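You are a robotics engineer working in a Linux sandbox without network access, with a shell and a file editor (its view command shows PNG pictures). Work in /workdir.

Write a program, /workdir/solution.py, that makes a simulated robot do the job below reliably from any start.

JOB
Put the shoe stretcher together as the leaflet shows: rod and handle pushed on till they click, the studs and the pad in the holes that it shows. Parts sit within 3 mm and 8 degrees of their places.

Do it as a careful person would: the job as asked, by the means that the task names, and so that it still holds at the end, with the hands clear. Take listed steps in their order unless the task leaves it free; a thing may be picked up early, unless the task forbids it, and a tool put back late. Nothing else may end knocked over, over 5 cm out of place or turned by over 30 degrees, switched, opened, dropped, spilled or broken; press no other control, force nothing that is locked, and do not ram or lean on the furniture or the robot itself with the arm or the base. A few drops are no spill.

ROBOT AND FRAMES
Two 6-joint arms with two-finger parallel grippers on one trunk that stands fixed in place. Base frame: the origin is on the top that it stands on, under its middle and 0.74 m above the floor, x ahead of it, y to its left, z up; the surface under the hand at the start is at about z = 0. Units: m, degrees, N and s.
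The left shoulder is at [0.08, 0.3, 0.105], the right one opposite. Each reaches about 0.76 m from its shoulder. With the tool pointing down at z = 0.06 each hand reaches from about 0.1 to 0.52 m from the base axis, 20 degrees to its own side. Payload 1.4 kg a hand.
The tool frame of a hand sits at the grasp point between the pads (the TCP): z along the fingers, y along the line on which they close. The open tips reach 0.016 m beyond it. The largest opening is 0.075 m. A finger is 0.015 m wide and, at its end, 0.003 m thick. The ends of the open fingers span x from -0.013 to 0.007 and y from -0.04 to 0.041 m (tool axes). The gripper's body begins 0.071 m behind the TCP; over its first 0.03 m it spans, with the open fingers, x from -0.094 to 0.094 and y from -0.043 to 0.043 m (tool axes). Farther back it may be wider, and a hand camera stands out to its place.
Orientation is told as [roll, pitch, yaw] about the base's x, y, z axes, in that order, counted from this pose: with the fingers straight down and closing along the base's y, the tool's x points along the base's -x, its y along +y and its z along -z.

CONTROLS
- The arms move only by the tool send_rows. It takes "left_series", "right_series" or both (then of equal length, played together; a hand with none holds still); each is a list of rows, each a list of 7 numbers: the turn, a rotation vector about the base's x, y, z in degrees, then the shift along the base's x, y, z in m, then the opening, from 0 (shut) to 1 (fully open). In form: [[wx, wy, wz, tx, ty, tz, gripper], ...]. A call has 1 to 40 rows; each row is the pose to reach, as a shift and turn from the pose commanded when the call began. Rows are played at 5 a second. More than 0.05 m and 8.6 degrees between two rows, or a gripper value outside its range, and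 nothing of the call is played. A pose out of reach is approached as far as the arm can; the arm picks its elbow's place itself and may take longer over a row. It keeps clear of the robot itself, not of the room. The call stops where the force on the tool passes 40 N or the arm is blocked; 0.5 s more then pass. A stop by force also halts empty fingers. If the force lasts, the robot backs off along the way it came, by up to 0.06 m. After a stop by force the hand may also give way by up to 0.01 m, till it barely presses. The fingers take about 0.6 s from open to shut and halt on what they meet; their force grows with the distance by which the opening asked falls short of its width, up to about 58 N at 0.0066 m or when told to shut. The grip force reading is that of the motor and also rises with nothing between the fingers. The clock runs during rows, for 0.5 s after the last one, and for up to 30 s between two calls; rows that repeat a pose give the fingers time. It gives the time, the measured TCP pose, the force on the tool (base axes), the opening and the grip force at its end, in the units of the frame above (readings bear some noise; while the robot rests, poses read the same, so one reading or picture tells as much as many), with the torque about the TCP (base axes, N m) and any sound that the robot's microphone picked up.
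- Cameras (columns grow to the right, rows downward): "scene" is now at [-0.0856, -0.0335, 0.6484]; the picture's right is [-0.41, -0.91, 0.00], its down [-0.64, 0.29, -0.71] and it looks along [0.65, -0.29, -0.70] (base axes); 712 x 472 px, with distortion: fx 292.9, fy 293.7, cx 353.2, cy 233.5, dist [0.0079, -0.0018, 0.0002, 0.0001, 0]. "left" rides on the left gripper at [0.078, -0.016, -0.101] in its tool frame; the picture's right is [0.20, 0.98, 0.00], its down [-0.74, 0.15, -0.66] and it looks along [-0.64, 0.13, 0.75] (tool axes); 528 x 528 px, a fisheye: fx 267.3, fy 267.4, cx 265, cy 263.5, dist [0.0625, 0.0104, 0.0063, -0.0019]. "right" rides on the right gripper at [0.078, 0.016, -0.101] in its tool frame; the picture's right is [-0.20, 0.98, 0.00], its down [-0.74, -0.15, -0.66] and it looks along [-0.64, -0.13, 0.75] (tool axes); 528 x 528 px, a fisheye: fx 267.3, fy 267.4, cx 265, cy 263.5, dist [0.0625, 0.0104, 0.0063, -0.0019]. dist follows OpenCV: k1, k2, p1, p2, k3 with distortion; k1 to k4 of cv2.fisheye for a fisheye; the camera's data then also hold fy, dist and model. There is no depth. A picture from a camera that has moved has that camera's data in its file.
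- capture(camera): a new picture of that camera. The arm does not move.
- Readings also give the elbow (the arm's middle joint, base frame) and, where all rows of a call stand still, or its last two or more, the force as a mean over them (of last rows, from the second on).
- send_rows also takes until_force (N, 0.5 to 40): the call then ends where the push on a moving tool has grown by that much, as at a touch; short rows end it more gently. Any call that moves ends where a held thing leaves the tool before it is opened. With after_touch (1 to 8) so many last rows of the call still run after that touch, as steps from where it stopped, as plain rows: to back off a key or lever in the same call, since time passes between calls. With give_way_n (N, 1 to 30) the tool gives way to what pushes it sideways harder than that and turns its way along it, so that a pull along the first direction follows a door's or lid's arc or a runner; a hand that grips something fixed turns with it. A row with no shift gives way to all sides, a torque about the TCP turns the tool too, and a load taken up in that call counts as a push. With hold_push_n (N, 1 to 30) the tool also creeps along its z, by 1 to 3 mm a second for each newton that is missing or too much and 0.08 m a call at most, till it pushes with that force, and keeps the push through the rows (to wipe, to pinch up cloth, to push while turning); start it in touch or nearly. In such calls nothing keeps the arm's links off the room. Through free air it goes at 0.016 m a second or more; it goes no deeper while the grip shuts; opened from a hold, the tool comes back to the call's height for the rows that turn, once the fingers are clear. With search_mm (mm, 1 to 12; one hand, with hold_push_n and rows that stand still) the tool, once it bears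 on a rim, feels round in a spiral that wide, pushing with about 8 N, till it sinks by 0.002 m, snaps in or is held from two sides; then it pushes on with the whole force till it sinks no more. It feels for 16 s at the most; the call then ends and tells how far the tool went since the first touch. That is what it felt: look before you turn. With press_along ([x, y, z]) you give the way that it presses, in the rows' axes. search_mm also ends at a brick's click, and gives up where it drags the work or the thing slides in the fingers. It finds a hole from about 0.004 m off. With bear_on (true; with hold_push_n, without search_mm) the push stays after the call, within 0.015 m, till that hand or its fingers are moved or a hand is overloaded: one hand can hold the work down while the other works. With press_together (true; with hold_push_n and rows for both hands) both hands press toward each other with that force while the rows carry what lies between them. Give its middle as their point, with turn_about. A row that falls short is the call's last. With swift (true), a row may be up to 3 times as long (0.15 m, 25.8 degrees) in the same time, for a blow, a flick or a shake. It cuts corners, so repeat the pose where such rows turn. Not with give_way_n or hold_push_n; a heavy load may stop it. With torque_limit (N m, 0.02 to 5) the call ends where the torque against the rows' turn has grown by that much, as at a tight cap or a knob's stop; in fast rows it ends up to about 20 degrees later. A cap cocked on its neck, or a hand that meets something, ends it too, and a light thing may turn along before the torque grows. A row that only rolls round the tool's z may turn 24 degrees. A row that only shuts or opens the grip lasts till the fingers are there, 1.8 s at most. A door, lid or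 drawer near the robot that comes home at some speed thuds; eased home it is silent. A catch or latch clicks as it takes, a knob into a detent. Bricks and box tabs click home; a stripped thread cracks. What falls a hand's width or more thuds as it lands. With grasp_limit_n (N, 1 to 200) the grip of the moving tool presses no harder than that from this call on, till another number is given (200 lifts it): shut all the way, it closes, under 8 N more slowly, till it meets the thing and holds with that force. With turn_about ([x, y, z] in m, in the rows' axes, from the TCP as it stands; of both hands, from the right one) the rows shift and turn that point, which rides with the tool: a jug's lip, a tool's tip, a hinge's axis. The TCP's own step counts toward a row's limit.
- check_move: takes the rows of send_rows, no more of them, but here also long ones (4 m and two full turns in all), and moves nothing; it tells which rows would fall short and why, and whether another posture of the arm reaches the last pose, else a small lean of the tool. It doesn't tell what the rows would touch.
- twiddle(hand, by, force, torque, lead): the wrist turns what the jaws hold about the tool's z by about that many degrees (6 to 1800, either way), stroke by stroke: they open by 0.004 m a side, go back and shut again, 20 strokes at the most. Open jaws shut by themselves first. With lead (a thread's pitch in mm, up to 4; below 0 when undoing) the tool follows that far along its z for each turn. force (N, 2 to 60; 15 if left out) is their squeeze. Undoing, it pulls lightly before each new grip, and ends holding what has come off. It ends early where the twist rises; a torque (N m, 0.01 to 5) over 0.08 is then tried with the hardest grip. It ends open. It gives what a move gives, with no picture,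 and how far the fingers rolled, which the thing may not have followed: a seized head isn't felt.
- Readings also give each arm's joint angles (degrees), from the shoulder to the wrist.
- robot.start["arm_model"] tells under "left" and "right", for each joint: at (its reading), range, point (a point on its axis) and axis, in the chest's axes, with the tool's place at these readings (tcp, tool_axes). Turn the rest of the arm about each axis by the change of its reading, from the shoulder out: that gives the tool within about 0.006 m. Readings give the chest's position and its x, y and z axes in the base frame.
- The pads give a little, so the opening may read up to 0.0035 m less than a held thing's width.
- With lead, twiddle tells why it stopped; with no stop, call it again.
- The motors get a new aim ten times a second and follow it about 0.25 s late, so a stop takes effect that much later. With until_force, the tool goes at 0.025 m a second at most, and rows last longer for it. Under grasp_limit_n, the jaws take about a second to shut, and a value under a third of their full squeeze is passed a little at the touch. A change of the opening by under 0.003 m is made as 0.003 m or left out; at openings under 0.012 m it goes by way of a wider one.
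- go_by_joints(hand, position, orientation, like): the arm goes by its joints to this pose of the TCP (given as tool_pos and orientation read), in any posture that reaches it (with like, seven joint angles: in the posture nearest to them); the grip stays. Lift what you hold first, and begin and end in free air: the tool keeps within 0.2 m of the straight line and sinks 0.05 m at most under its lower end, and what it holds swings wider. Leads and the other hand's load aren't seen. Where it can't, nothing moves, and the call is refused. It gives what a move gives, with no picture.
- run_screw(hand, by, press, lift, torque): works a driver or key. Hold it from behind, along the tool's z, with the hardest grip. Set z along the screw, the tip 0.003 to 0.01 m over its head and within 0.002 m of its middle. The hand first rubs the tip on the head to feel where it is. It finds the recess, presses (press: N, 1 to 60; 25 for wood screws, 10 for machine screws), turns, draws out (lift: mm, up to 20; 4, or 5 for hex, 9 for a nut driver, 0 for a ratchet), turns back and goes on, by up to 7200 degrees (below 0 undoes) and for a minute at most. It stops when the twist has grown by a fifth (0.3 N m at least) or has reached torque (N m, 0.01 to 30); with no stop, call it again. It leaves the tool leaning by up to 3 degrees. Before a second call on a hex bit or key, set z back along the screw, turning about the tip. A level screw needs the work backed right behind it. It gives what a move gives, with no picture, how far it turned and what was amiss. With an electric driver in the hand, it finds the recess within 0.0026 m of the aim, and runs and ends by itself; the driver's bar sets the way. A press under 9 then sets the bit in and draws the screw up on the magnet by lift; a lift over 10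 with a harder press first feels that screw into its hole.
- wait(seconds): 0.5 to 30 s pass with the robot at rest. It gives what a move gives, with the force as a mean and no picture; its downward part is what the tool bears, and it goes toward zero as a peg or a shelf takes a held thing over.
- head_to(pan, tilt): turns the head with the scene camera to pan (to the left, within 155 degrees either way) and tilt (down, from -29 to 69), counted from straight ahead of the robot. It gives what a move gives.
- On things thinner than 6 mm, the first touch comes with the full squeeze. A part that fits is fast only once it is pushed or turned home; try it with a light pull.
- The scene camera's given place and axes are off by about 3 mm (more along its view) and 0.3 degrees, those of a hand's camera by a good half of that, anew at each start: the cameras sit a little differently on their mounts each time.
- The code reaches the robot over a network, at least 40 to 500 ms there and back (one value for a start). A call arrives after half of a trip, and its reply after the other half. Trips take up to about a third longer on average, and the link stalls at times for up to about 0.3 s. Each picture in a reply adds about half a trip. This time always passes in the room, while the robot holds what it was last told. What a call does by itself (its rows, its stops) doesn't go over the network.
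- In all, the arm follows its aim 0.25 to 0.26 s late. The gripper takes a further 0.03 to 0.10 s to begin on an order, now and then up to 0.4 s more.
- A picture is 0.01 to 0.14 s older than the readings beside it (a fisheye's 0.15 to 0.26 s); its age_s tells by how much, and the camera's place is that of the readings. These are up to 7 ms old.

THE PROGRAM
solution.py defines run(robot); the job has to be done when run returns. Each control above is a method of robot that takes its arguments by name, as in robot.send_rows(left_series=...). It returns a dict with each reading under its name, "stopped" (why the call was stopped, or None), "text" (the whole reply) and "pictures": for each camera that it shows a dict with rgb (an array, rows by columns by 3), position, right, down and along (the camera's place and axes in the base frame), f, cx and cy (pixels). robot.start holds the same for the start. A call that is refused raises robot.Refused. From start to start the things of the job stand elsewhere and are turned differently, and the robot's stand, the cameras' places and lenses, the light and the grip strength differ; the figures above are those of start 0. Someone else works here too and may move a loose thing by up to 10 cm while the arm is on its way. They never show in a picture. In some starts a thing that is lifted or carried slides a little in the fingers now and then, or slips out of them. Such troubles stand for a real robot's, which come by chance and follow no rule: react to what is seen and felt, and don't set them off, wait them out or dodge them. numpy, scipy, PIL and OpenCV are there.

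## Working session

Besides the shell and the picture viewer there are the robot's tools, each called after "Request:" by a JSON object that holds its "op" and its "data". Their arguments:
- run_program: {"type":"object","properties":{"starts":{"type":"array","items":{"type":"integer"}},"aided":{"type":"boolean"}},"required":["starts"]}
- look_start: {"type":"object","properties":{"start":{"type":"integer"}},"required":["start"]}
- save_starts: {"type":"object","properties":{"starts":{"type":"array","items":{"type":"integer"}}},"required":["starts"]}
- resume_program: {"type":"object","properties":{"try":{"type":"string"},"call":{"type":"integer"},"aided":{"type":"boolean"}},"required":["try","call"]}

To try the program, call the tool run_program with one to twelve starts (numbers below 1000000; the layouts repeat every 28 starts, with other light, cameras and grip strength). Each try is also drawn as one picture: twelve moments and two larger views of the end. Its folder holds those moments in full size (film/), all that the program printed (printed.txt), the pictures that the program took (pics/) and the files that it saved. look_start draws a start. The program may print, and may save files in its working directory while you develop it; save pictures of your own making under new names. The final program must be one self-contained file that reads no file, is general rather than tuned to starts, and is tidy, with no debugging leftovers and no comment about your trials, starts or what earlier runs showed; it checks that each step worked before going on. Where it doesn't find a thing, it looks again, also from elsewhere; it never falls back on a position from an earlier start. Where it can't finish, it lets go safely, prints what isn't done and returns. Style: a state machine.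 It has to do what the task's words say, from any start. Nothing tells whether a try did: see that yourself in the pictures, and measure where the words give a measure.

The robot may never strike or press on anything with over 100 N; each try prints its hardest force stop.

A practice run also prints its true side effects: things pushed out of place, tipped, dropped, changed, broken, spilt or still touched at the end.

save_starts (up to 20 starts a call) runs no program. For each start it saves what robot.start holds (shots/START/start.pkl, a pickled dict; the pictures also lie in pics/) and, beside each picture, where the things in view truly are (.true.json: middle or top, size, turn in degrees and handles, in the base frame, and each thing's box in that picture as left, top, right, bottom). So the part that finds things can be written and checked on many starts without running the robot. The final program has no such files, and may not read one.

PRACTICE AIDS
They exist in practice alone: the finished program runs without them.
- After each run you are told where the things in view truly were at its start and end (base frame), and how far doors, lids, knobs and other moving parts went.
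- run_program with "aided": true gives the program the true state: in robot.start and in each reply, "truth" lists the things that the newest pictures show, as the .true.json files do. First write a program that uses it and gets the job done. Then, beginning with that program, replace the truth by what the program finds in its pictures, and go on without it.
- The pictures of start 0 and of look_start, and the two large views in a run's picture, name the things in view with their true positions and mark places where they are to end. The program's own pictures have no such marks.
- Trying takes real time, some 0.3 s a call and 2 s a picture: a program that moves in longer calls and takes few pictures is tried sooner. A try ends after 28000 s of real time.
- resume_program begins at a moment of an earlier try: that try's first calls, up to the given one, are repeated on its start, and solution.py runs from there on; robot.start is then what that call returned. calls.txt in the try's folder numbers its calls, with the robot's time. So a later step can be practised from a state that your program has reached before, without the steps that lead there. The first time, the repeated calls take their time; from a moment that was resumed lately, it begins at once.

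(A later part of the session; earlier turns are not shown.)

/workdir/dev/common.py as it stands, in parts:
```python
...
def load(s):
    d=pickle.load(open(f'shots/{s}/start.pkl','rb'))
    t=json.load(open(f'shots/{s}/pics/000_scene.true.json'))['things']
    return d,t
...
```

```bash
cd /workdir; cat src/b2_parts.py; cat src/c_vision.py
```

```text
# Each part's frame has its origin on the side that goes on first and x along the way it comes off.
# The board's frame lies on the mat, x along the board toward the stretcher's handle, y toward the leaflet.

G = dict(
    toe_x=[-152, -149, -142, -130, -112, -90, -66, -35, -2],
    toe_w=[3, 11, 20, 29, 36.5, 39, 37, 31, 25],
    toe_h=[6, 13, 20, 26, 30, 33, 36, 39.5, 44], toe_n=[3.0],
    hx=[-117, -92, -67, -40], hy=[17.], hz=[3, 6, 9.7, 15.5], hr=[2.7], bush=[8., 4.5], axis=[24.],
    heel=[0.5, 54.5, 26, 26, 26, 46, 22, 22], heel_ring=[9.5, 4.5],
    rod=[143, 4, 20, 25, 8], spacer=[40, 12], handle=[34, 9, 27, 6, 27],
    stud=[8, 8, 13, 4], pad=[14, 7, 13, 5], rack=[7.5],
)


def make_shapes(G):
    AXIS = G["axis"][0]
    a = np.linspace(0, math.pi, 17)
    e = 2 / G["toe_n"][0]
    toe = [[x, w * np.sign(math.cos(t)) * abs(math.cos(t)) ** e, h * abs(math.sin(t)) ** e - AXIS]
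           for x, w, h in zip(G["toe_x"], G["toe_w"], G["toe_h"]) for t in a]
    holes = [(x, s * G["hy"][0], z) for x, z in zip(G["hx"][:3], G["hz"][:3]) for s in (1, -1)] + [(G["hx"][3], 0, G["hz"][3])]
    x0, x1, w0, w1, w2, hh, r, r2 = G["heel"]
    a = np.linspace(0, math.pi / 2, 8)
    plan = [(x0, w0)] + [(x1 - r + r * math.sin(t), w1 - r2 + r2 * math.cos(t)) for t in a]
    heel = [[x, s * y * k, z] for x, y in plan for s in (1, -1) for z, k in ((-AXIS, 1), (hh - AXIS, w2 / 26))]
    L, rr, c0, c1, cr = G["rod"]
    hl, hr, bx, br, bl = G["handle"]

    def button(g, colour):
        r, h0, h1, top = g
        return [Solid(lathe([(0, r), (h0, r), ((h0 + h1) / 2 + 0.25 * (h1 - h0), (r + top) / 2 + 0.15 * (r - top)), (h1, top)]), colour),
                Solid(lathe([(-12, 2.5), (0, 2.5)], 12))]
    rz = G["rack"][0]
    return {
        "board": [Solid(box((-292, 292), (-157, 157), (-0.02, 0)), "mat", opaque=False, samples=200, blur=0.15)],
        "rack": [Solid(box((-285, 285), (-60, 60), (0, rz)), "wood", margin=0, samples=120)],
        "toe": [Solid(toe, "wood", roughness=0.6, margin=0.5, samples=120, blur=0.6),
                disc((0.1, 0, 0), EX, G["bush"][0], "brass"), disc((0.1, 0, 0), EX, G["bush"][1], "hole")]
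               + [disc(np.array(h), (-0.15, h[1] * 0.015, 1), G["hr"][0], "hole", blur=1.0) for h in holes],
        "heel": [Solid(heel, "wood", roughness=0.3, samples=120)]
                + [disc((x, 0, 0), EX, r, c) for x in (0, 55) for r, c in zip(G["heel_ring"], ("brass", "hole"))],
        "rod": [Solid(lathe([(0, rr), (L, rr)]), "steel", samples=120, blur=1.0), Solid(lathe([(c0, cr), (c1, cr)]), "brass")],
        "spacer": [Solid(lathe([(0, G["spacer"][1]), (G["spacer"][0], G["spacer"][1])]), "black")],
        "handle": [Solid(lathe([(0, hr), (hl, hr)]), "red"),
                   Solid(carry(frame(EY, EZ, (bx, 0, 0)), lathe([(-bl, br - 1), (1 - bl, br), (bl - 1, br), (bl, br - 1)], 20)), "red")],
        "stud1": button(G["stud"], "white"), "stud2": button(G["stud"], "white"), "stud3": button(G["stud"], "white"),
        "pad": button(G["pad"], "blue"),
    }


SHAPES = make_shapes(G)

FINGER_TIP = np.vstack([box((6, -2), (0, 3), (16,)), box((7, -24), (0, 7), (-14,))])
FINGER_ROOT = np.vstack([box((7, -24), (0, 7), (-14,)), box((7, -62), (0, 26), (-50,)), box((7, -88), (0, 26), (-72,))])
FINGERS = {sign: [Solid(FINGER_TIP * [1, sign, 1], margin=1.5), Solid(FINGER_ROOT * [1, sign, 1], margin=2)] for sign in (1, -1)}
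PALM = Solid(box((7, -90), (-46, 46), (-61, -95)), margin=2)
NECK = Solid(carry(frame(EZ, EX, (-44, 0, 0)), lathe([(-200, 31), (-90, 31)], 12)), margin=2)
CAMERA_BLOCK = Solid(box((-18, 18), (-18, 18), (-26, 3)), margin=5)
LIMBS = [Solid(lathe([(-40, radius), (length / MM + 40, radius)], 8), margin=10)
         for length, radius in ((0.105, 50), (UPPER_ARM, 50), (FOREARM, 45), (WRIST, 45))]
HAND_CAMERA = {side: frame((0.203 * s, 0.979, 0), (-0.643, 0.133 * s, 0.754), (0.078, -0.016 * s, -0.101))
               for side, s in (("left", 1), ("right", -1))}


def hand_solids(side, opening):
    """The gripper's solids with their poses in the tool's frame."""
    result = [(solid, shift(0, sign * opening / 2, 0)) for sign in (1, -1) for solid in FINGERS[sign]]
    return result + [(PALM, np.eye(4)), (NECK, np.eye(4)), (CAMERA_BLOCK, HAND_CAMERA[side])]


def arm_solids(chain):
    points = [chain.points[0] * [1, 1, 0], *chain.points[1:5]]
    return [(solid, frame(unit(b - a), chain.axes[1], a)) for solid, a, b in zip(LIMBS, points, points[1:])]


# ---------------------------------------------------------------- pictures

MAT_COLOUR = np.array([85.0, 97.0, 90.0])


def ramp(values, zero, one):
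    return np.clip((values - zero) / (one - zero), 0, 1)


def sample(image, pixels):
    flat = pixels.reshape(len(pixels), -1, 2).astype(np.float32)
    values = cv2.remap(image, flat[..., 0], flat[..., 1], cv2.INTER_LINEAR, borderMode=cv2.BORDER_REPLICATE)
    return values.reshape(pixels.shape[:-1] + image.shape[2:])


class Picture:
    """One picture with its lens; colours are judged relative to the green mat's."""

    def __init__(self, camera, data):
        self.camera = camera
        self.raw = np.asarray(data["rgb"], np.float32)
        self.size = np.array(self.raw.shape[1::-1])
        self.focal = np.array([data["f"], data["fy"]])
        self.centre = np.array([data["cx"], data["cy"]])
        self.fisheye = data["model"] == "fisheye"
        self.bend = np.array(data["dist"][:4] if self.fisheye else [*data["dist"][:2], 0, 0])
        self.given_pose = frame(data["right"], data["along"], data["position"])
        self.balance(MAT_COLOUR)

    def balance(self, mat_colour):
        self.rgb = cv2.GaussianBlur(self.raw, (0, 0), 0.6) * (MAT_COLOUR / mat_colour).astype(np.float32)
        self.masks = {}

    def _distort(self, t):
        k, s = self.bend, t * t
        return t * (1 + s * (k[0] + s * (k[1] + s * (k[2] + s * k[3]))))

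    def pixels(self, points):
        """Where points in the camera's frame appear."""
        off = np.hypot(points[..., 0], points[..., 1])
        angle = np.minimum(np.arctan2(off, points[..., 2]), 1.4)
        radius = self._distort(angle if self.fisheye else np.tan(np.minimum(angle, 1.1)))
        return points[..., :2] * (radius / np.maximum(off, 1e-12))[..., None] * self.focal + self.centre

    def rays(self, pixels):
        plane = (pixels - self.centre) / self.focal
        radius = np.linalg.norm(plane, axis=-1, keepdims=True)
        grid = np.linspace(0, 1.9 if not self.fisheye else 1.4, 1500)
        t = np.interp(radius, self._distort(grid), grid)
        angle = t if self.fisheye else np.arctan(t)
        return np.concatenate([unit(plane) * np.sin(angle), np.cos(angle)], axis=-1)

    def shows(self, pixels, border=4):
        inside = ((pixels > border) & (pixels < self.size - 1 - border)).all(-1)
        return inside & (np.linalg.norm(pixels - self.centre, axis=-1) < 305) if self.fisheye else inside

    def mask(self, colour):
        """How well each pixel has one of the named colours, from 0 to 1."""
        if colour not in self.masks:
            logs = np.log(self.rgb + 4) - np.log(MAT_COLOUR + 4).astype(np.float32)
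            red, blue, light = logs[..., 0] - logs[..., 1], logs[..., 2] - logs[..., 1], logs[..., 1]
            self.masks[colour] = self._judge(colour, red, blue, light).astype(np.float32)
        return self.masks[colour]

    def _judge(self, colour, red, blue, light):
        if colour == "mat":
            return ramp(red - 0.3 * blue, 0.16, 0.05) * ramp(np.abs(blue), 0.22, 0.10) * ramp(light, -1.2, -0.8)
        if colour == "wood":
            return (ramp(red - 0.5 * blue, 0.16, 0.34) * ramp(red + blue, 0.55, 0.35) * ramp(blue, -0.70, -0.52)
                    * ramp(light, -1.1, -0.7))
        if colour == "brass":
            return ramp(blue + 0.6 * red, -0.17, -0.38) * ramp(blue, -0.35, -0.55)
        if colour == "red":
            return ramp(red + blue, 0.35, 0.70) * ramp(red, 0.4, 0.65)
        if colour == "blue":
            return ramp(blue - red, 0.2, 0.5)
        if colour == "hole":
            around = cv2.morphologyEx(np.ascontiguousarray(self.rgb[..., 0]), cv2.MORPH_CLOSE, np.ones((27, 27)))
            return ramp(self.rgb[..., 0] / (around + 1), 0.75, 0.45)
        grey = ramp(blue, -0.16, -0.05) * ramp(blue, 0.40, 0.28) * ramp(red, 0.45, 0.3)
        if colour == "black":
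            return grey * ramp(light, 0.05, -0.2) * np.maximum(ramp(red + blue, 0.03, 0.12), ramp(light, -0.45, -0.7))
        low = {"white": 0.15, "steel": -0.05}[colour]
        return grey * ramp(light, low, low + 0.25)

    def find_edges(self, pixels, normals, reach, colour):
        """Along each outward normal, the offset at which `colour` ends, and how sure that is."""
        steps = np.arange(-math.ceil(reach.max()) - 2.5, math.ceil(reach.max()) + 2.6, 0.5)
        line = pixels[:, None] + steps[:, None] * normals[:, None]
        along = (normals[:, ::-1] * [1, -1])[:, None]
        rgb = sum(sample(self.rgb, line + k * along) for k in (-1, 0, 1)) / 3
        mask = sample(self.mask(colour), line)
        slope = (rgb[:, 7:-3] - rgb[:, 3:-7])
        slope = np.linalg.norm(slope - 0.45 * slope.mean(-1, keepdims=True), axis=-1)
        inner, outer = np.maximum(mask[:, :-10], mask[:, 2:-8]), np.minimum(mask[:, 10:], mask[:, 8:-2])
        sure = (inner - outer) * ramp(slope, 3, 12)
        steps = steps[5:-5]
        peak = (slope[:, 1:-1] >= slope[:, :-2]) & (slope[:, 1:-1] > slope[:, 2:])
        near = np.abs(steps[1:-1]) / reach[:, None]
        score = sure[:, 1:-1] * peak * (near <= 1) * (1 - 0.5 * near) * np.minimum(slope[:, 1:-1], 60) ** 0.3
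        rows, best = np.arange(len(pixels)), score.argmax(1) + 1
        before, at, after = (slope[rows, best + k] for k in (-1, 0, 1))
        offset = steps[best] + 0.25 * (before - after) / np.minimum(before - 2 * at + after, -1e-6)
        return offset, np.where(score[rows, best - 1] > 0, sure[rows, best], 0)


# ---------------------------------------------------------------- the world as the robot believes it

class Body:
    """A rigid thing, placed relative to a parent: another body, a hand or the base (None)."""

    def __init__(self, name, solids, states):
        self.name, self.solids, self.states = name, solids, states
        self.parent = None
        self.local = None


class Outline:
    """Points on the visible outline of one solid in one picture."""

    def __init__(self, body, solid, points, normals):
        self.body, self.solid, self.points, self.normals = body, solid, points, normals


class World:
    """A Kalman filter over the places of all things and over the errors of arms and cameras.

    An arm's errors are its joints' offsets, their sag under the arm's weight, a shift of its foot,
    a slack that fades as it moves, and its camera's seat. Pictures correct everything together, by
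    matching the outlines of the things' models to colour edges.
    """

    ARM_SPREAD = np.concatenate([
        np.array([1.5, 1.5, 1.5, 3, 3, 3]) * DEG, np.array([0, 0.6, 0.6, 6, 6, 0]) * 1e-3, [5 * MM] * 3,
        [0.25 * DEG] * 3, [0.8 * MM] * 3, [0.2 * DEG] * 3, [1.5 * MM] * 3])
    OFFSET, SAG, FOOT, SLACK, SEAT = slice(0, 6), slice(6, 12), slice(12, 15), slice(15, 21), slice(21, 27)
    USUAL_SAG = np.array([0, 1, 1, 10, 10, 0]) * 1e-3
    SCENE_SPREAD = np.array([0.3 * DEG] * 3 + [3 * MM, 3 * MM, 5 * MM])

    def __init__(self, start):
        count = len(self.ARM_SPREAD)
        self.states = {"left": slice(0, count), "right": slice(count, 2 * count),
                       "scene": slice(2 * count, 2 * count + 6)}
        first = 2 * count + 6
        self.bodies = {name: Body(name, solids, slice(first + 6 * i, first + 6 * i + 6))
                       for i, (name, solids) in enumerate(SHAPES.items())}
        self.errors = np.zeros(first)
        for side in SIDES:
            self.errors[self.states[side]][self.SAG] = self.USUAL_SAG
        spread = np.concatenate([self.ARM_SPREAD, self.ARM_SPREAD, self.SCENE_SPREAD, np.zeros(6 * len(SHAPES))])
        self.cov = np.diag(spread ** 2)
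        self.joints = {side: read_joints(start, side) for side in SIDES}
        self.opening = {side: start[side + "_opening"] for side in SIDES}
        self.mount = {side: inverse(read_tool(start, side)) @ Picture(side, start["pictures"][side]).given_pose
                      for side in SIDES}
        self.mat_colour = {}

    # -- arms

    def take_readings(self, reply):
        for side in SIDES:
            q = read_joints(reply, side)
            travel = np.abs(q - self.joints[side]).max()
            self.joints[side], self.opening[side] = q, reply[side + "_opening"]
            self.loosen_arm(side, math.exp(-travel / (25 * DEG) - 0.01))

    def loosen_arm(self, side, keep):
        slack = np.arange(self.states[side].start, self.states[side].stop)[self.SLACK]
        self.errors[slack] *= keep
        self.cov[slack] *= keep
        self.cov[:, slack] *= keep
        self.cov[slack, slack] += (1 - keep ** 2) * self.ARM_SPREAD[self.SLACK] ** 2

    def true_chain(self, side, q):
        errors = self.errors[self.states[side]]
        return Chain(side, q + errors[self.OFFSET] + errors[self.SAG] * Chain(side, q).weight_torques())

    def hand_at(self, side, q):
        """Where the hand truly is when the joints read q."""
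        errors = self.errors[self.states[side]]
        tool = shift(errors[self.FOOT]) @ self.true_chain(side, q).tool
        return tool @ nudged(np.eye(4), errors[self.SLACK])

    def joints_for(self, side, tool):
        """The joint readings that truly bring the hand to a pose, or None."""
        errors = self.errors[self.states[side]]
        bare = shift(-errors[self.FOOT]) @ tool @ inverse(nudged(np.eye(4), errors[self.SLACK]))
        q = solve_joints(side, bare)
        if q is None:
            return None
        q = q - errors[self.OFFSET]
        return q - errors[self.SAG] * Chain(side, q).weight_torques()

    # -- poses and how they depend on the state

    def pose(self, name):
        if name is None:
            return np.eye(4)
        if name in SIDES:
            return self.hand_at(name, self.joints[name])
        return self.pose(self.bodies[name].parent) @ self.bodies[name].local

    def relative(self, name, to):
        return inverse(self.pose(to)) @ self.pose(name)

    def twists(self, name):
        result = np.zeros((6, len(self.cov)))
        if name in SIDES:
            own, tool = result[:, self.states[name]], self.pose(name)
            own[:, self.OFFSET] = self.true_chain(name, self.joints[name]).twists()
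            own[:, self.SAG] = own[:, self.OFFSET] * Chain(name, self.joints[name]).weight_torques()
            own[3:, self.FOOT] = np.eye(3)
            own[:, self.SLACK] = twist_matrix(tool[:3, :3], tool[:3, 3])
        elif name is not None:
            body = self.bodies[name]
            result = self.twists(body.parent)
            result[:, body.states] = twist_matrix(self.pose(body.parent)[:3, :3], self.pose(name)[:3, 3])
        return result

    def camera_pose(self, picture):
        if picture.camera == "scene":
            return picture.given_pose @ nudged(np.eye(4), self.errors[self.states["scene"]])
        return self.pose(picture.camera) @ self.hand_camera(picture.camera)

    def hand_camera(self, side):
        return self.mount[side] @ nudged(np.eye(4), self.errors[self.states[side]][self.SEAT])

    def camera_twists(self, picture):
        pose = self.camera_pose(picture)
        own = twist_matrix(pose[:3, :3], pose[:3, 3])
        if picture.camera == "scene":
            result = self.twists(None)
            result[:, self.states["scene"]] = own
        else:
            result = self.twists(picture.camera)
            result[:, self.states[picture.camera]][:, self.SEAT] = own
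        return result

    def snapshot(self):
        return self.errors.copy(), self.cov.copy(), {n: (b.parent, b.local) for n, b in self.bodies.items()}

    def restore(self, snapshot):
        self.errors, self.cov = snapshot[0].copy(), snapshot[1].copy()
        for name, (parent, local) in snapshot[2].items():
            self.bodies[name].parent, self.bodies[name].local = parent, local

    def _step(self, step):
        self.errors = self.errors + step[:len(self.errors)]
        for body in self.known():
            body.local = nudged(body.local, step[body.states])

    def known(self):
        return [body for body in self.bodies.values() if self.is_known(body.name)]

    def is_known(self, name):
        body = self.bodies.get(name)
        return body is None or (body.local is not None and self.is_known(body.parent))

    # -- changing beliefs about bodies

    def place(self, name, parent, local, spread):
        """Forgets a body's past. `spread`: turns and shifts in the parent's axes."""
        body = self.bodies[name]
        body.parent, body.local = parent, local
        self.cov[body.states] = 0
        self.cov[:, body.states] = 0
        self.loosen(name, spread)

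    def loosen(self, name, spread):
        states = self.bodies[name].states
        self.cov[states, states] += np.diag(np.square(spread))

    def attach(self, name, parent):
        """Gives a body a new parent; it stays where it is."""
        body, pose = self.bodies[name], self.pose(name)
        change = np.eye(len(self.cov))
        change[body.states] = np.linalg.solve(twist_matrix(self.pose(parent)[:3, :3], pose[:3, 3]),
                                              self.twists(name) - self.twists(parent))
        self.cov = change @ self.cov @ change.T
        body.parent, body.local = parent, inverse(self.pose(parent)) @ pose

    def constrain(self, name, misfit):
        """Tells the filter that misfit(pose in the parent) is 0, give or take 1."""
        body = self.bodies[name]
        value = np.asarray(misfit(body.local))
        slopes = np.zeros((len(value), len(self.cov)))
        slopes[:, body.states] = np.transpose([(misfit(nudged(body.local, 1e-6 * e)) - value) / 1e-6 for e in np.eye(6)])
        gain = self.cov @ slopes.T @ np.linalg.inv(slopes @ self.cov @ slopes.T + np.eye(len(value)))
        self.cov = self.cov - gain @ slopes @ self.cov
        self._step(-gain @ value)

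    # -- seeing

    def placed_solids(self, camera=None):
        """(owner, solid, pose) of all that is known; of the robot, all that this camera can see."""
        result = []
        for body in self.known():
            pose = self.pose(body.name)
            result += [(body.name, solid, pose) for solid in body.solids]
        for side in SIDES:
            hand = self.pose(side)
            result += [(side, solid, hand @ pose) for solid, pose in hand_solids(side, self.opening[side])
                       if side != camera or solid is not CAMERA_BLOCK]
            if side != camera:
                result += [(side + " arm", solid, pose)
                           for solid, pose in arm_solids(self.true_chain(side, self.joints[side]))]
        return result

    @staticmethod
    def hidden(points, eye, solids, owner=None, own_solid=None):
        """Which points have something in front of them, or a like-coloured part of their body behind."""
        result = np.zeros(len(points), bool)
        distance = np.linalg.norm(points - eye, axis=1)
        rays = (points - eye) / distance[:, None]
        for name, solid, pose in solids:
            if solid is own_solid or not solid.opaque:
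                continue
            margin = solid.margin if name != owner else 0
            to_centre = carry(pose, solid.centre) - eye
            near = ~result & (to_centre @ to_centre - (rays @ to_centre) ** 2 < (solid.radius + margin) ** 2)
            if near.any():
                enter, leave = solid.span(carry(inverse(pose), eye), rays[near] @ pose[:3, :3], margin)
                blends = name == owner and own_solid is not None and solid.colour == own_solid.colour
                result[near] = (enter < leave) & (leave > 0) & (blends | (enter < distance[near] - 0.4 * MM))
        return result

    def outlines(self, picture, names):
        camera = self.camera_pose(picture)
        solids = self.placed_solids(picture.camera)
        result = []
        for name, solid, pose in solids:
            if name not in names or solid.colour is None:
                continue
            points, normals = solid.outline(carry(inverse(pose), camera[:3, 3]), 2.5 / picture.focal[0])
            points, normals = carry(pose, points), normals @ pose[:3, :3].T
            keep = picture.shows(picture.pixels(carry(inverse(camera), points)))
            keep[keep] = ~self.hidden(points[keep], camera[:3, 3], solids, name, solid)
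            keep = np.flatnonzero(keep)
            if len(keep) > 2:
                keep = keep[::1 + len(keep) // solid.samples]
                result.append(Outline(name, solid, points[keep], normals[keep]))
        return result

    def balance(self, picture):
        """Sets the picture's colours by the mat, wherever enough of that shows."""
        camera = self.camera_pose(picture)
        u, v = np.meshgrid(np.arange(-0.27, 0.28, 0.012), np.arange(-0.005, 0.14, 0.012))
        points = carry(self.pose("board"), np.column_stack([u.ravel(), v.ravel(), np.full(u.size, 0.001)]))
        pixels = picture.pixels(carry(inverse(camera), points))
        keep = picture.shows(pixels) & ~self.hidden(points, camera[:3, 3], self.placed_solids(picture.camera))
        if keep.sum() > (40 if picture.camera in self.mat_colour else 5):
            colours = sample(cv2.blur(picture.raw, (3, 3)), pixels[keep])
            redness = (colours[:, 0] + 1) / (colours[:, 1] + 1)
            greenest = redness < np.percentile(redness, 30) + 0.06
            self.mat_colour[picture.camera] = np.median(colours[greenest], axis=0)
        picture.balance(self.mat_colour.get(picture.camera, MAT_COLOUR))

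    def measure(self, picture, outline, slopes, reach):
        """For each outline point: how far outside it the edge lies (pixels), and how sure that is."""
        local = carry(inverse(self.camera_pose(picture)), outline.points)
        outward = outline.normals @ self.camera_pose(picture)[:3, :3]
        pixels = picture.pixels(local)
        normals = unit(picture.pixels(local + 1e-5 * outward) - pixels)
        spread = np.sqrt(np.maximum(np.einsum("ij,ij->i", slopes @ self.cov, slopes), 0))
        offset, sure = picture.find_edges(pixels, normals, np.minimum(3 * spread + 2.5, reach), outline.solid.colour)
        seen = picture.rays(pixels + offset[:, None] * normals)
        return picture.focal[0] * np.einsum("ij,ij->i", seen, outward), sure * (sure > 0.25)

    def fit(self, picture, names, reaches=(24, 14, 8, 4, 2.5, 2.5)):
        """Corrects the state by the outlines of the named things; gives (share matched, points) of each."""
        prior, total = self.snapshot(), np.zeros(len(self.cov))
        for reach in reaches:
            eye, camera_twists = self.camera_pose(picture)[:3, 3], self.camera_twists(picture)
            twists = {name: self.twists(name) - camera_twists for name in names}
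            information, pull = np.zeros_like(self.cov), np.zeros(len(self.cov))
            matched = {name: np.zeros(2) for name in names}
            for outline in self.outlines(picture, names):
                scale = picture.focal[0] / np.linalg.norm(outline.points - eye, axis=1, keepdims=True)
                slopes = scale * np.hstack([np.cross(outline.points, outline.normals), outline.normals])
                slopes = slopes @ twists[outline.body]
                offset, sure = self.measure(picture, outline, slopes, reach)
                noise = np.hypot(0.6, outline.solid.roughness * scale[:, 0])
                weight = sure / (noise ** 2 + (reach / 10) ** 2) / (1 + (offset / np.maximum(reach / 3, noise)) ** 2)
                target, common = offset + slopes @ total, weight @ slopes
                share = 1 / (weight.sum() + 1 / outline.solid.blur ** 2)  # an outline may seem evenly too wide
                information += slopes.T @ (weight[:, None] * slopes) - share * np.outer(common, common)
                pull += (weight * target) @ slopes - share * common * (weight @ target)
                matched[outline.body] += [np.sum((sure > 0) & (np.abs(offset) < 0.6 + noise)), len(sure)]
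            cov = np.linalg.solve(np.eye(len(total)) + prior[1] @ information, prior[1])
            total = cov @ pull
            self.restore(prior)
            self._step(total)
        self.cov = (cov + cov.T) / 2
        return {name: (good / max(count, 1), int(count)) for name, (good, count) in matched.items()}
```

```bash
cd /workdir; cat dev/common.py; cat dev/load.py; cat dev/t11.py; cat dev/xlib.py
```

```text
import json,pickle,numpy as np,cv2
def project(cam,P):
    P=np.asarray(P,float).reshape(-1,3)-np.asarray(cam['position'])
    x=P@np.asarray(cam['right']);y=P@np.asarray(cam['down']);z=P@np.asarray(cam['along'])
    k=cam['dist']
    if cam['model']=='fisheye':
        r=np.hypot(x,y);th=np.arctan2(r,z);t2=th*th
        td=th*(1+t2*(k[0]+t2*(k[1]+t2*(k[2]+t2*k[3]))))
        s=td/np.maximum(r,1e-12);a=x*s;b=y*s
    else:
        a=x/z;b=y/z;r2=a*a+b*b;d=1+r2*(k[0]+r2*(k[1]+r2*k[4]))
        a,b=a*d+2*k[2]*a*b+k[3]*(r2+2*a*a),b*d+k[2]*(r2+2*b*b)+2*k[3]*a*b
    return np.c_[cam['f']*a+cam['cx'],cam['fy']*b+cam['cy']]
def warp(cam,img,O,U,V,ur,vr,res):
    u=np.arange(ur[0],ur[1],res);v=np.arange(vr[0],vr[1],res)
    uu,vv=np.meshgrid(u,v)
    P=np.asarray(O)+uu[...,None]*np.asarray(U)+vv[...,None]*np.asarray(V)
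    px=project(cam,P).reshape(len(v),len(u),2).astype(np.float32)
    return cv2.remap(img,px[...,0],px[...,1],cv2.INTER_CUBIC)
def load(s):
    d=pickle.load(open(f'shots/{s}/start.pkl','rb'))
    t=json.load(open(f'shots/{s}/pics/000_scene.true.json'))['things']
    return d,t
def get(t,n): 
    r=[x for x in t if n in x['name']]
    return r[0] if r else None
def pk(f): return pickle.load(open(f,'rb'))
def bgr(c): return np.ascontiguousarray(c['rgb'][...,::-1])
def mont(ims,n,f='v/a.png'):
    h=max(i.shape[0] for i in ims);w=max(i.shape[1] for i in ims)
    ims=[cv2.copyMakeBorder(i if i.ndim==3 else cv2.cvtColor(i,cv2.COLOR_GRAY2BGR),0,h-i.shape[0],0,w-i.shape[1],cv2.BORDER_CONSTANT) for i in ims]
    while len(ims)%n: ims.append(np.zeros_like(ims[0]))
    cv2.imwrite(f,np.vstack([np.hstack(ims[i:i+n]) for i in range(0,len(ims),n)]))
def lab(im,t):
    im=np.ascontiguousarray(im);cv2.putText(im,str(t),(3,15),0,.5,(0,255,255),1);return im
def crop(im,x0,y0,x1,y1,k=3):
    return cv2.resize(im[y0:y1,x0:x1],None,fx=k,fy=k,interpolation=cv2.INTER_CUBIC)
import sys,glob,pickle,json,time,os
sys.path.insert(0,'/workdir/dev')
for _f in sorted(glob.glob('/workdir/src/[abc]*.py'),key=lambda f:f.replace('b_','b1_')): exec(compile(open(_f).read(),_f,'exec'))
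from common import pk,bgr,mont,lab,crop,get
from common import load as load_start
np.set_printoptions(suppress=True,linewidth=200,precision=2)
def overlay(w,pic,names=None,k=2):
    im=cv2.resize(np.ascontiguousarray(pic.raw[...,::-1].astype(np.uint8)),None,fx=k,fy=k,interpolation=cv2.INTER_CUBIC)
    cam=w.camera_pose(pic)
    for o in w.outlines(pic,names or [b.name for b in w.known()]+['left','right']):
        off,sure=w.measure(pic,o,np.zeros((len(o.points),len(w.cov))),2.5)
        for p,a,s in zip(pic.pixels(carry(inverse(cam),o.points)),off,sure):
            cv2.circle(im,tuple(int(round(v*k+(k-1)/2)) for v in p),1 if k>1 else 0,(0,255,0) if s>0 and abs(a)<1 else (0,255,255) if s>0 else (0,0,255),-1)
    return im[::-1,::-1] if pic.fisheye else im
UP=frame(EZ,-EX,(0,0,0))
def seed(w,truth):
    b=get(truth,'board');w.place('board',None,shift(*b['centre'][:2],.009)@turn(EZ*b['yaw']*DEG),[0,0,.5*DEG,3*MM,3*MM,0])
    flat=[.1*DEG,.1*DEG,1*DEG,1*MM,1*MM,.1*MM]
    w.place('rack','board',shift(0,-.09,0),flat);w.place('toe','board',shift(-.068,.04,.024),flat)
    h=get(truth,'heel');w.place('heel',None,shift(*h['centre'][:2],.033)@turn(EZ*h['yaw']*DEG)@shift(-.0275,0,0),[0]*6);w.attach('heel','board');w.place('heel','board',w.bodies['heel'].local,np.array(flat)*[1,1,2,2,2,1])
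    s=[.5*DEG]*3+[1*MM,1*MM,.5*MM]
    w.place('rod','rack',shift(-.0865,-.009,.024),s);w.place('spacer','rack',shift(.115,-.009,.026),s);w.place('handle','rack',shift(.222,.015,.025),s)
    for i,u in enumerate((-.26,-.212,-.164)):w.place('stud%d'%(i+1),'rack',shift(u,-.03,.022)@UP,s)
    w.place('pad','rack',shift(-.235,.03,.022)@UP,s)
exec(open('dev/load.py').read())
d,t=load_start(2);w=World(d);seed(w,t);ims=[];S={}
names='mid toe1 toe3 toe4 toe5 pad1 stud1 stud2 rod1 rod2 sp1 sp2 ha1 ha2 he0 leaf1 leaf2 leaf4 he1'.split()
for n in names:
    p=pk('runs/004_start2/'+n+'.pkl');w.take_readings(p['read']);pic=Picture('right',p);t0=time.time();w.balance(pic)
    c0=w.pose('right')
    if n=='mid':s=w.snapshot();w.fit(pic,['board','rack'],(40,30,20,10,5));w.cov=s[1]*1
    r=w.fit(pic,[b.name for b in w.known()]);c1=w.pose('right')
    print(n,'%.2f'%(time.time()-t0),(c1[:3,3]-c0[:3,3])*1e3,turn_between(c0,c1)/DEG,' '.join('%s %.2f/%d'%(k,*v) for k,v in r.items() if v[1]))
    ims.append(lab(overlay(w,pic,k=2),n))
e=w.errors[w.states['right']];print(e[w.OFFSET]/DEG,e[w.SAG]*1e3,e[w.FOOT]*1e3,e[w.SEAT]*1e3)
for b in w.known():print(b.name,b.local[:3,3]*1e3,turn_between(np.eye(4),b.local)/DEG)
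mont([ims[i] for i in (1,8)],2)
import math, pickle, time
import numpy as np, cv2
from scipy.spatial.transform import Rotation as Rot

DOWN = np.diag([-1.0, 1.0, -1.0])
def rot(axis, deg):
    axis=np.asarray(axis,float)
    return Rot.from_rotvec(axis/np.linalg.norm(axis)*math.radians(deg)).as_matrix()
def rz(d): return rot([0,0,1],d)
def ry(d): return rot([0,1,0],d)
def rx(d): return rot([1,0,0],d)
def rpy2R(o): return Rot.from_euler('xyz',o,degrees=True).as_matrix()@DOWN
def R2rpy(R): return Rot.from_matrix(R@DOWN).as_euler('xyz',degrees=True)
def rotvec(R): return np.degrees(Rot.from_matrix(R).as_rotvec())
BASE={'left':np.array([.06,.3,.105]),'right':np.array([.06,-.3,.105])}
L1,L2,L2A,L3,L4,LX=.264,.25224,13.76,.074,.1663,.044
LO=np.array([-148,-88,2,-88,-88,-118.]);HI=np.array([148,118,175,88,88,118.])
def fk(hand,q):
    R=rz(q[0]);p=BASE[hand]+R@[.02,0,0]
    R=R@ry(q[1]);e=p+R@[0,0,L1]
    R=R@ry(q[2]);w=e+R@ry(-L2A)@[0,0,L2]
    R=R@ry(q[3]);c=w+R@[0,0,L3]
    R=R@rx(q[4])@rz(q[5])
    return c+R@[LX,0,L4],R,(p,e,w,c)
def ik(hand,p,R):
    c=p-R@[LX,0,L4]-BASE[hand]
    q1=math.atan2(c[1],c[0]);Rp=rz(-math.degrees(q1))
    c=Rp@c;M=Rp@R
    a,b,g=Rot.from_matrix(M).as_euler('YXZ',degrees=True)
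    if a<-30:a+=360
    w=c-ry(a)@[0,0,L3]-[.02,0,0]
    d=math.hypot(w[0],w[2]);cs=(d*d-L1*L1-L2*L2)/(2*L1*L2)
    if abs(cs)>1:return None
    el=math.acos(cs)
    q2=math.degrees(math.atan2(w[0],w[2])-math.atan2(L2*math.sin(el),L1+L2*math.cos(el)))
    q3=math.degrees(el)+L2A
    return np.array([math.degrees(q1),q2,q3,a-q2-q3,b,g])
def ok(q,m=0): return q is not None and np.all(q>LO+m) and np.all(q<HI-m)
def tool(yaw,tilt=0,roll=0):
    """fingers tilted away along the heading yaw"""
    return rz(yaw)@ry(-tilt)@DOWN@rz(roll)
def get(t,n):
    r=[x for x in t if n in x['name']]
    return r[0] if r else None
class X:
    def __init__(s,robot):
        s.r=robot;s.last=robot.start;s.grip={'left':1.,'right':1.};s.n=0;s.log=[]
    def pose(s,h): return np.array(s.last[h+'_tool_pos']),rpy2R(s.last[h+'_orientation'])
    def call(s,name,**k):
        t=time.time()
        r=getattr(s.r,name)(**k)
        if 'right_tool_pos' in r: s.last=r
        return r
    def show(s,h,tag=''):
        r=s.last
        print(tag,'t',r['clock'],h[0],r[h+'_tool_pos'],r[h+'_orientation'],'F',r[h+'_ft_force'],'M',r[h+'_moment'],'o',r[h+'_opening'],r[h+'_grasp_force'],'stop',r['stopped'])
    def rel(s,h,dp=(0,0,0),dw=(0,0,0),g=None,step=.03,astep=6,hold=0,**k):
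        if g is not None:s.grip[h]=g
        dp=np.array(dp,float);dw=np.array(dw,float)
        n=max(1,int(math.ceil(max(np.linalg.norm(dp)/step,np.linalg.norm(dw)/astep))))
        rows=[[*map(float,dw*i/n),*map(float,dp*i/n),s.grip[h]] for i in list(range(1,n+1))+[n]*hold]
        return s.call('send_rows',**{h+'_series':rows},**k)
    def line(s,h,p,R,**k):
        p0,R0=s.pose(h)
        return s.rel(h,p-p0,rotvec(R@R0.T),**k)
    def joint(s,h,p,R,**k):
        p0,R0=s.pose(h);q0=ik(h,p0,R0);q1=ik(h,p,R)
        if not ok(q1): print('UNREACH',p,R2rpy(R),q1);return None
        for n in range(1,41):
            P=[fk(h,q0+(q1-q0)*i/n)[:2] for i in range(n+1)]
            if all(np.linalg.norm(a[0]-b[0])<.04 and np.linalg.norm(rotvec(b[1]@a[1].T))<8 for a,b in zip(P,P[1:])):break
        rows=[[*map(float,rotvec(b@R0.T)),*map(float,a-p0),s.grip[h]] for a,b in P[1:]]
        return s.call('send_rows',**{h+'_series':rows},**k)
    def snap(s,c,tag):
        r=s.r.capture(camera=c)
        d=dict(r['pictures'][c]);d['truth']=r.get('truth');d['read']={k:v for k,v in s.last.items() if k not in('pictures','truth')}
        pickle.dump(d,open(f'{tag}.pkl','wb'))
        return d
class Y(X):
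    """tracks the commanded pose"""
    def __init__(s,robot):
        super().__init__(robot);s.cmd={h:s.pose(h) for h in BASE};s.rec=[]
    def home(s,h,p,R):
        r=s.call('go_by_joints',hand=h,position=[float(v) for v in p],orientation=[float(v) for v in R2rpy(R)]);s.cmd[h]=(np.array(p,float),R);return r
    def q(s,h): return ik(h,*s.pose(h))
    def note(s,h,tag):
        s.rec.append((tag,h,s.cmd[h],{k:v for k,v in s.last.items() if k!='pictures'}))
    def to(s,h,p,R,**k):
        p0,R0=s.cmd[h];r=s.rel(h,p-p0,rotvec(R@R0.T),**k);s.cmd[h]=(np.array(p,float),R);return r
    def toj(s,h,p,R,**k):
        p0,R0=s.cmd[h];q0=ik(h,p0,R0);q1=ik(h,p,R)
        if not ok(q1): print('UNREACH',p,R2rpy(R),q1);return None
        for n in range(1,41):
            P=[fk(h,q0+(q1-q0)*i/n)[:2] for i in range(n+1)]
            if all(np.linalg.norm(a[0]-b[0])<.04 and np.linalg.norm(rotvec(b[1]@a[1].T))<8 for a,b in zip(P,P[1:])):break
        rows=[[*map(float,rotvec(b@R0.T)),*map(float,a-p0),s.grip[h]] for a,b in P[1:]]
        r=s.call('send_rows',**{h+'_series':rows},**k);s.cmd[h]=(np.array(p,float),R);return r
    def dq(s,h,tag):
        qc=ik(h,*s.cmd[h]);q=s.q(h);r=s.last
        print(tag,'dq',np.round(qc-q,2),'dp',np.round((s.cmd[h][0]-s.pose(h)[0])*1e3,1),'p',r[h+'_tool_pos'],'F',r[h+'_ft_force'],'M',r[h+'_moment'],r['stopped'] or '');s.note(h,tag)
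def jac(h,q,pt=None):
    p,R,(s,e,w,c)=fk(h,q);pt=p if pt is None else pt
    R1=rz(q[0]);n=R1[:,1];a6=R1@ry(q[1]+q[2]+q[3])[:,0]
    ax=[np.array([0,0,1.]),n,n,n,a6,R[:,2]];o=[BASE[h],s,e,w,c,c]
    return np.array([np.r_[np.cross(a,pt-b),a] for a,b in zip(ax,o)]).T
KP=np.array([80,80,80,10,10,10.])
def play(s,h,qs,**k):
    p0,R0=s.cmd[h];P=[fk(h,q)[:2] for q in qs]
    rows=[[*map(float,rotvec(b@R0.T)),*map(float,a-p0),s.grip[h]] for a,b in P]
    r=s.call('send_rows',**{h+'_series':rows},**k);s.cmd[h]=P[-1];return r
Y.play=play
```

View /workdir/start0/pics/000_scene.png

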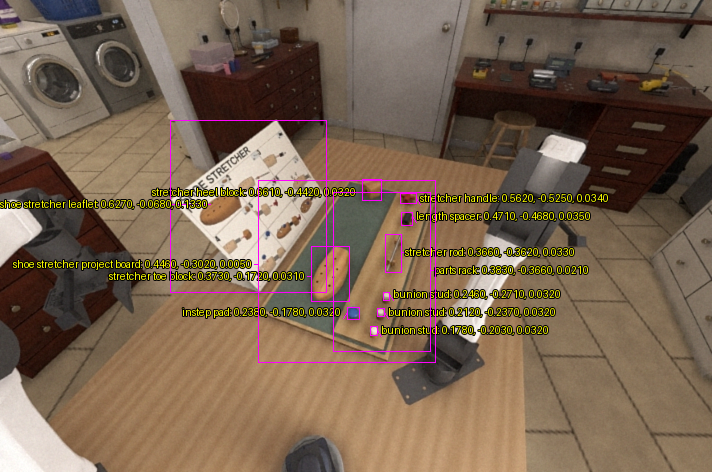

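```bash
cd /workdir; python dev/t11.py; python -c "
import json
t=json.load(open('shots/2/pics/000_scene.true.json'))
for x in t['things']: print(x)
print({k:v for k,v in t.items() if k!='things'})
"; ls runs/004_start2 runs/005_start2; cat runs/006_start2/calls.txt | head -20
```

```text
mid 0.28 [ 0.86 -4.88  4.55] [-3.46 -1.08 -1.17] board 0.99/103 rack 0.99/82 toe 0.53/94 heel 0.45/75 rod 0.26/88 spacer 0.84/45 handle 0.81/16 stud3 1.00/3 pad 1.00/20
toe1 0.19 [-1.19 -2.68  0.15] [-0.63  0.35 -0.39] board 0.98/175 rack 0.99/90 toe 0.61/111 heel 0.71/42 rod 0.23/73 pad 0.70/23
toe3 0.19 [ 1.78 -0.73  0.59] [-0.23  0.16  0.09] board 0.60/176 rack 0.54/96 toe 0.59/104 rod 0.63/97 stud1 0.63/19 stud2 0.81/21 stud3 0.75/24 pad 1.00/15
toe4 0.19 [ 1.25 -0.18 -0.62] [-0.02  0.1  -0.08] board 1.00/100 rack 0.16/61 toe 0.55/123 rod 0.56/100 stud1 0.55/11 stud2 0.55/20 stud3 0.65/23
toe5 0.19 [ 0.02 -0.52  0.7 ] [ 0.19 -0.26  0.08] board 1.00/153 rack 0.89/90 toe 0.58/95 rod 0.66/62 stud2 0.10/10 stud3 0.67/24 pad 1.00/31
pad1 0.19 [ 0.38 -0.66 -1.07] [-0.49 -0.43 -0.01] board 1.00/126 rack 0.98/102 toe 0.75/123 rod 0.39/59 stud1 0.97/37 stud2 1.00/37 stud3 1.00/37 pad 0.98/57
stud1 0.18 [-0.57 -0.08 -0.35] [-0.1  -0.1  -0.27] board 0.87/116 rack 0.52/94 toe 0.97/58 rod 0.27/90 stud1 0.76/34 stud2 1.00/36 stud3 0.97/36 pad 0.96/46
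stud2 0.19 [-0.7  -0.33  0.59] [-0.29 -0.35  0.1 ] board 0.88/195 rack 0.82/85 toe 0.78/115 rod 0.42/55 stud1 0.85/13 stud2 0.68/40 stud3 0.85/46 pad 1.00/46
rod1 0.18 [ 0.06  0.52 -0.53] [ 0.48  0.2  -0.09] board 0.99/115 rack 0.97/110 toe 0.84/43 heel 0.12/17 rod 0.30/106 spacer 0.71/55 handle 0.90/49 stud3 0.76/29
rod2 0.17 [0.93 0.5  0.14] [ 0.36 -0.1   0.25] board 0.73/161 rack 1.00/112 toe 0.89/47 heel 0.00/12 rod 0.41/111 spacer 0.73/26
sp1 0.17 [ 2.09 -0.56 -0.07] [ 0.02 -0.24 -0.33] board 0.59/139 rack 0.92/117 heel 0.63/81 rod 0.17/58 spacer 0.93/42 handle 0.91/58
sp2 0.18 [ 0.54 -1.35 -1.34] [ 0.51 -0.22 -0.39] board 0.98/186 rack 0.85/105 toe 0.69/64 rod 0.06/101 spacer 0.90/42 handle 0.93/58
ha1 0.16 [-0.39  1.8  -0.62] [ 0.4  -0.07  0.08] board 1.00/113 rack 1.00/95 heel 0.59/37 rod 0.00/8 spacer 0.62/39 handle 0.75/106
ha2 0.16 [ 0.9   1.22 -0.2 ] [ 0.13 -0.05  0.1 ] board 0.28/119 rack 0.37/105 heel 0.55/118 spacer 0.90/39 handle 0.92/113
he0 0.16 [-0.42 -2.32 -0.06] [ 0.11 -0.28 -0.4 ] board 0.72/153 rack 0.45/78 heel 0.60/101 spacer 0.89/44 handle 0.93/83
leaf1 0.13 [-1.23 -2.04 -0.45] [ 0.02  0.03 -0.4 ] board 0.99/188 heel 0.55/127
leaf2 0.11 [0.58 0.76 1.26] [ 0.16 -0.16  0.33] board 0.99/195 toe 1.00/13 heel 1.00/8
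leaf4 0.11 [-0.74  1.15  0.75] [-0.07 -0.2  -0.16] board 0.99/194 toe 0.59/73
he1 0.14 [-0.86 -2.28 -0.72] [ 0.28 -0.12 -0.2 ] board 0.99/135 rack 0.61/44 heel 0.54/131
[ 0.93 -0.43 -0.19  2.19  3.43  2.54] [ 0.    0.83  0.84  8.51 13.27  0.  ] [ 7.08  1.46 -1.93] [-2.83 -0.55 -1.46  1.31 -0.67 -1.52]
board [ 344.45 -219.52    9.  ] [  0.     0.   -47.12]
rack [  0.02 -89.92   0.08] [-0.03  0.05  0.01]
toe [-68.12  39.92  24.09] [-0.03 -0.01 -0.54]
heel [307.19  92.39  24.06] [   0.11   -0.02 -179.96]
rod [-84.98  -9.57  23.55] [-0.    0.34  0.42]
spacer [115.    -9.35  25.83] [-0.02  0.38  0.21]
handle [221.57  14.82  25.37] [ 0.03  1.17 -0.1 ]
stud1 [-260.54  -30.23   22.05] [  0.14 -90.04  -0.13]
stud2 [-212.4   -30.22   21.96] [  0.18 -90.08  -0.16]
stud3 [-164.25  -30.12   22.13] [  0.22 -90.07  -0.24]
pad [-235.4    30.08   22.95] [ -0.11 -90.21   0.13]
{'name': 'stretcher toe block', 'centre': [0.277, -0.087, 0.031], 'size': [0.044, 0.078, 0.152], 'yaw': 125.0, 'tilt': 90, 'foot_top_z': [0.009, 0.053], 'box': [317, 200, 371, 267]}
{'name': 'length spacer', 'centre': [0.367, -0.385, 0.035], 'size': [0.04, 0.024, 0.024], 'yaw': -47.0, 'tilt': 5, 'foot_top_z': [0.022, 0.048], 'box': [449, 164, 465, 183]}
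{'name': 'stretcher heel block', 'centre': [0.604, -0.36, 0.032], 'size': [0.055, 0.052, 0.046], 'yaw': 131.0, 'tilt': 0, 'foot_top_z': [0.009, 0.055], 'box': [401, 108, 424, 125]}
{'name': 'bunion stud', 'centre': [0.081, -0.112, 0.032], 'size': [0.016, 0.016, 0.025], 'yaw': -47.0, 'tilt': 0, 'foot_top_z': [0.019, 0.044], 'box': [377, 313, 386, 323]}
{'name': 'bunion stud', 'centre': [0.114, -0.147, 0.032], 'size': [0.016, 0.016, 0.025], 'yaw': -47.0, 'tilt': 0, 'foot_top_z': [0.019, 0.044], 'box': [390, 292, 399, 301]}
{'name': 'bunion stud', 'centre': [0.147, -0.182, 0.032], 'size': [0.016, 0.016, 0.025], 'yaw': -47.0, 'tilt': 0, 'foot_top_z': [0.019, 0.044], 'box': [402, 272, 411, 281]}
{'name': 'instep pad', 'centre': [0.142, -0.089, 0.032], 'size': [0.028, 0.028, 0.025], 'yaw': -47.0, 'tilt': 0, 'foot_top_z': [0.019, 0.044], 'box': [352, 282, 368, 298]}
{'name': 'stretcher rod', 'centre': [0.265, -0.276, 0.033], 'size': [0.016, 0.016, 0.143], 'yaw': -137.0, 'tilt': 90, 'foot_top_z': [0.024, 0.042], 'box': [413, 195, 445, 244]}
{'name': 'stretcher handle', 'centre': [0.456, -0.444, 0.034], 'size': [0.018, 0.054, 0.034], 'yaw': 127.0, 'tilt': 90, 'foot_top_z': [0.025, 0.043], 'box': [455, 135, 468, 150]}
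{'name': 'shoe stretcher project board', 'centre': [0.347, -0.219, 0.005], 'size': [0.6, 0.33, 0.009], 'yaw': -47.0, 'tilt': 0, 'foot_top_z': [0.0, 0.009], 'box': [251, 109, 475, 356]}
{'name': 'parts rack', 'centre': [0.281, -0.28, 0.021], 'size': [0.57, 0.12, 0.024], 'yaw': -47.0, 'tilt': 0, 'foot_top_z': [0.009, 0.033], 'box': [333, 132, 476, 343]}
{'name': 'shoe stretcher leaflet', 'centre': [0.571, -0.018, 0.133], 'size': [0.42, 0.193, 0.265], 'yaw': -45.0, 'tilt': 0, 'foot_top_z': [0.0, 0.265], 'box': [165, -1, 362, 226]}
{'time_s': 0.0}
runs/004_start2:
calls.txt
film
film.png
ha1.pkl
ha2.pkl
he0.pkl
he1.pkl
he2.pkl
he3.pkl
leaf1.pkl
leaf2.pkl
leaf4.pkl
mid.pkl
pad1.pkl
pics
printed.txt
rod1.pkl
rod2.pkl
solution.py
sp1.pkl
sp2.pkl
stud1.pkl
stud2.pkl
toe1.pkl
toe3.pkl
toe4.pkl
toe5.pkl

runs/005_start2:
calls.txt
film
film.png
g10.pkl
g20.pkl
g30.pkl
g45.pkl
g60.pkl
g80.pkl
pics
printed.txt
pushed.pkl
pushed2.pkl
rec.pkl
shut.pkl
solution.py
z-20.pkl
z35.pkl
1 1.1 s go_by_joints
2 2.1 s send_rows
3 3.1 s send_rows
4 4.0 s send_rows
5 5.0 s send_rows
6 6.0 s send_rows
7 6.9 s send_rows
8 7.9 s send_rows
9 10.7 s send_rows
10 13.4 s send_rows
11 16.2 s send_rows
12 19.0 s send_rows
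13 21.8 s send_rows
14 24.6 s send_rows
15 27.3 s send_rows
16 30.1 s send_rows
17 32.9 s send_rows
18 35.6 s send_rows
19 38.4 s send_rows
20 41.2 s send_rows
```

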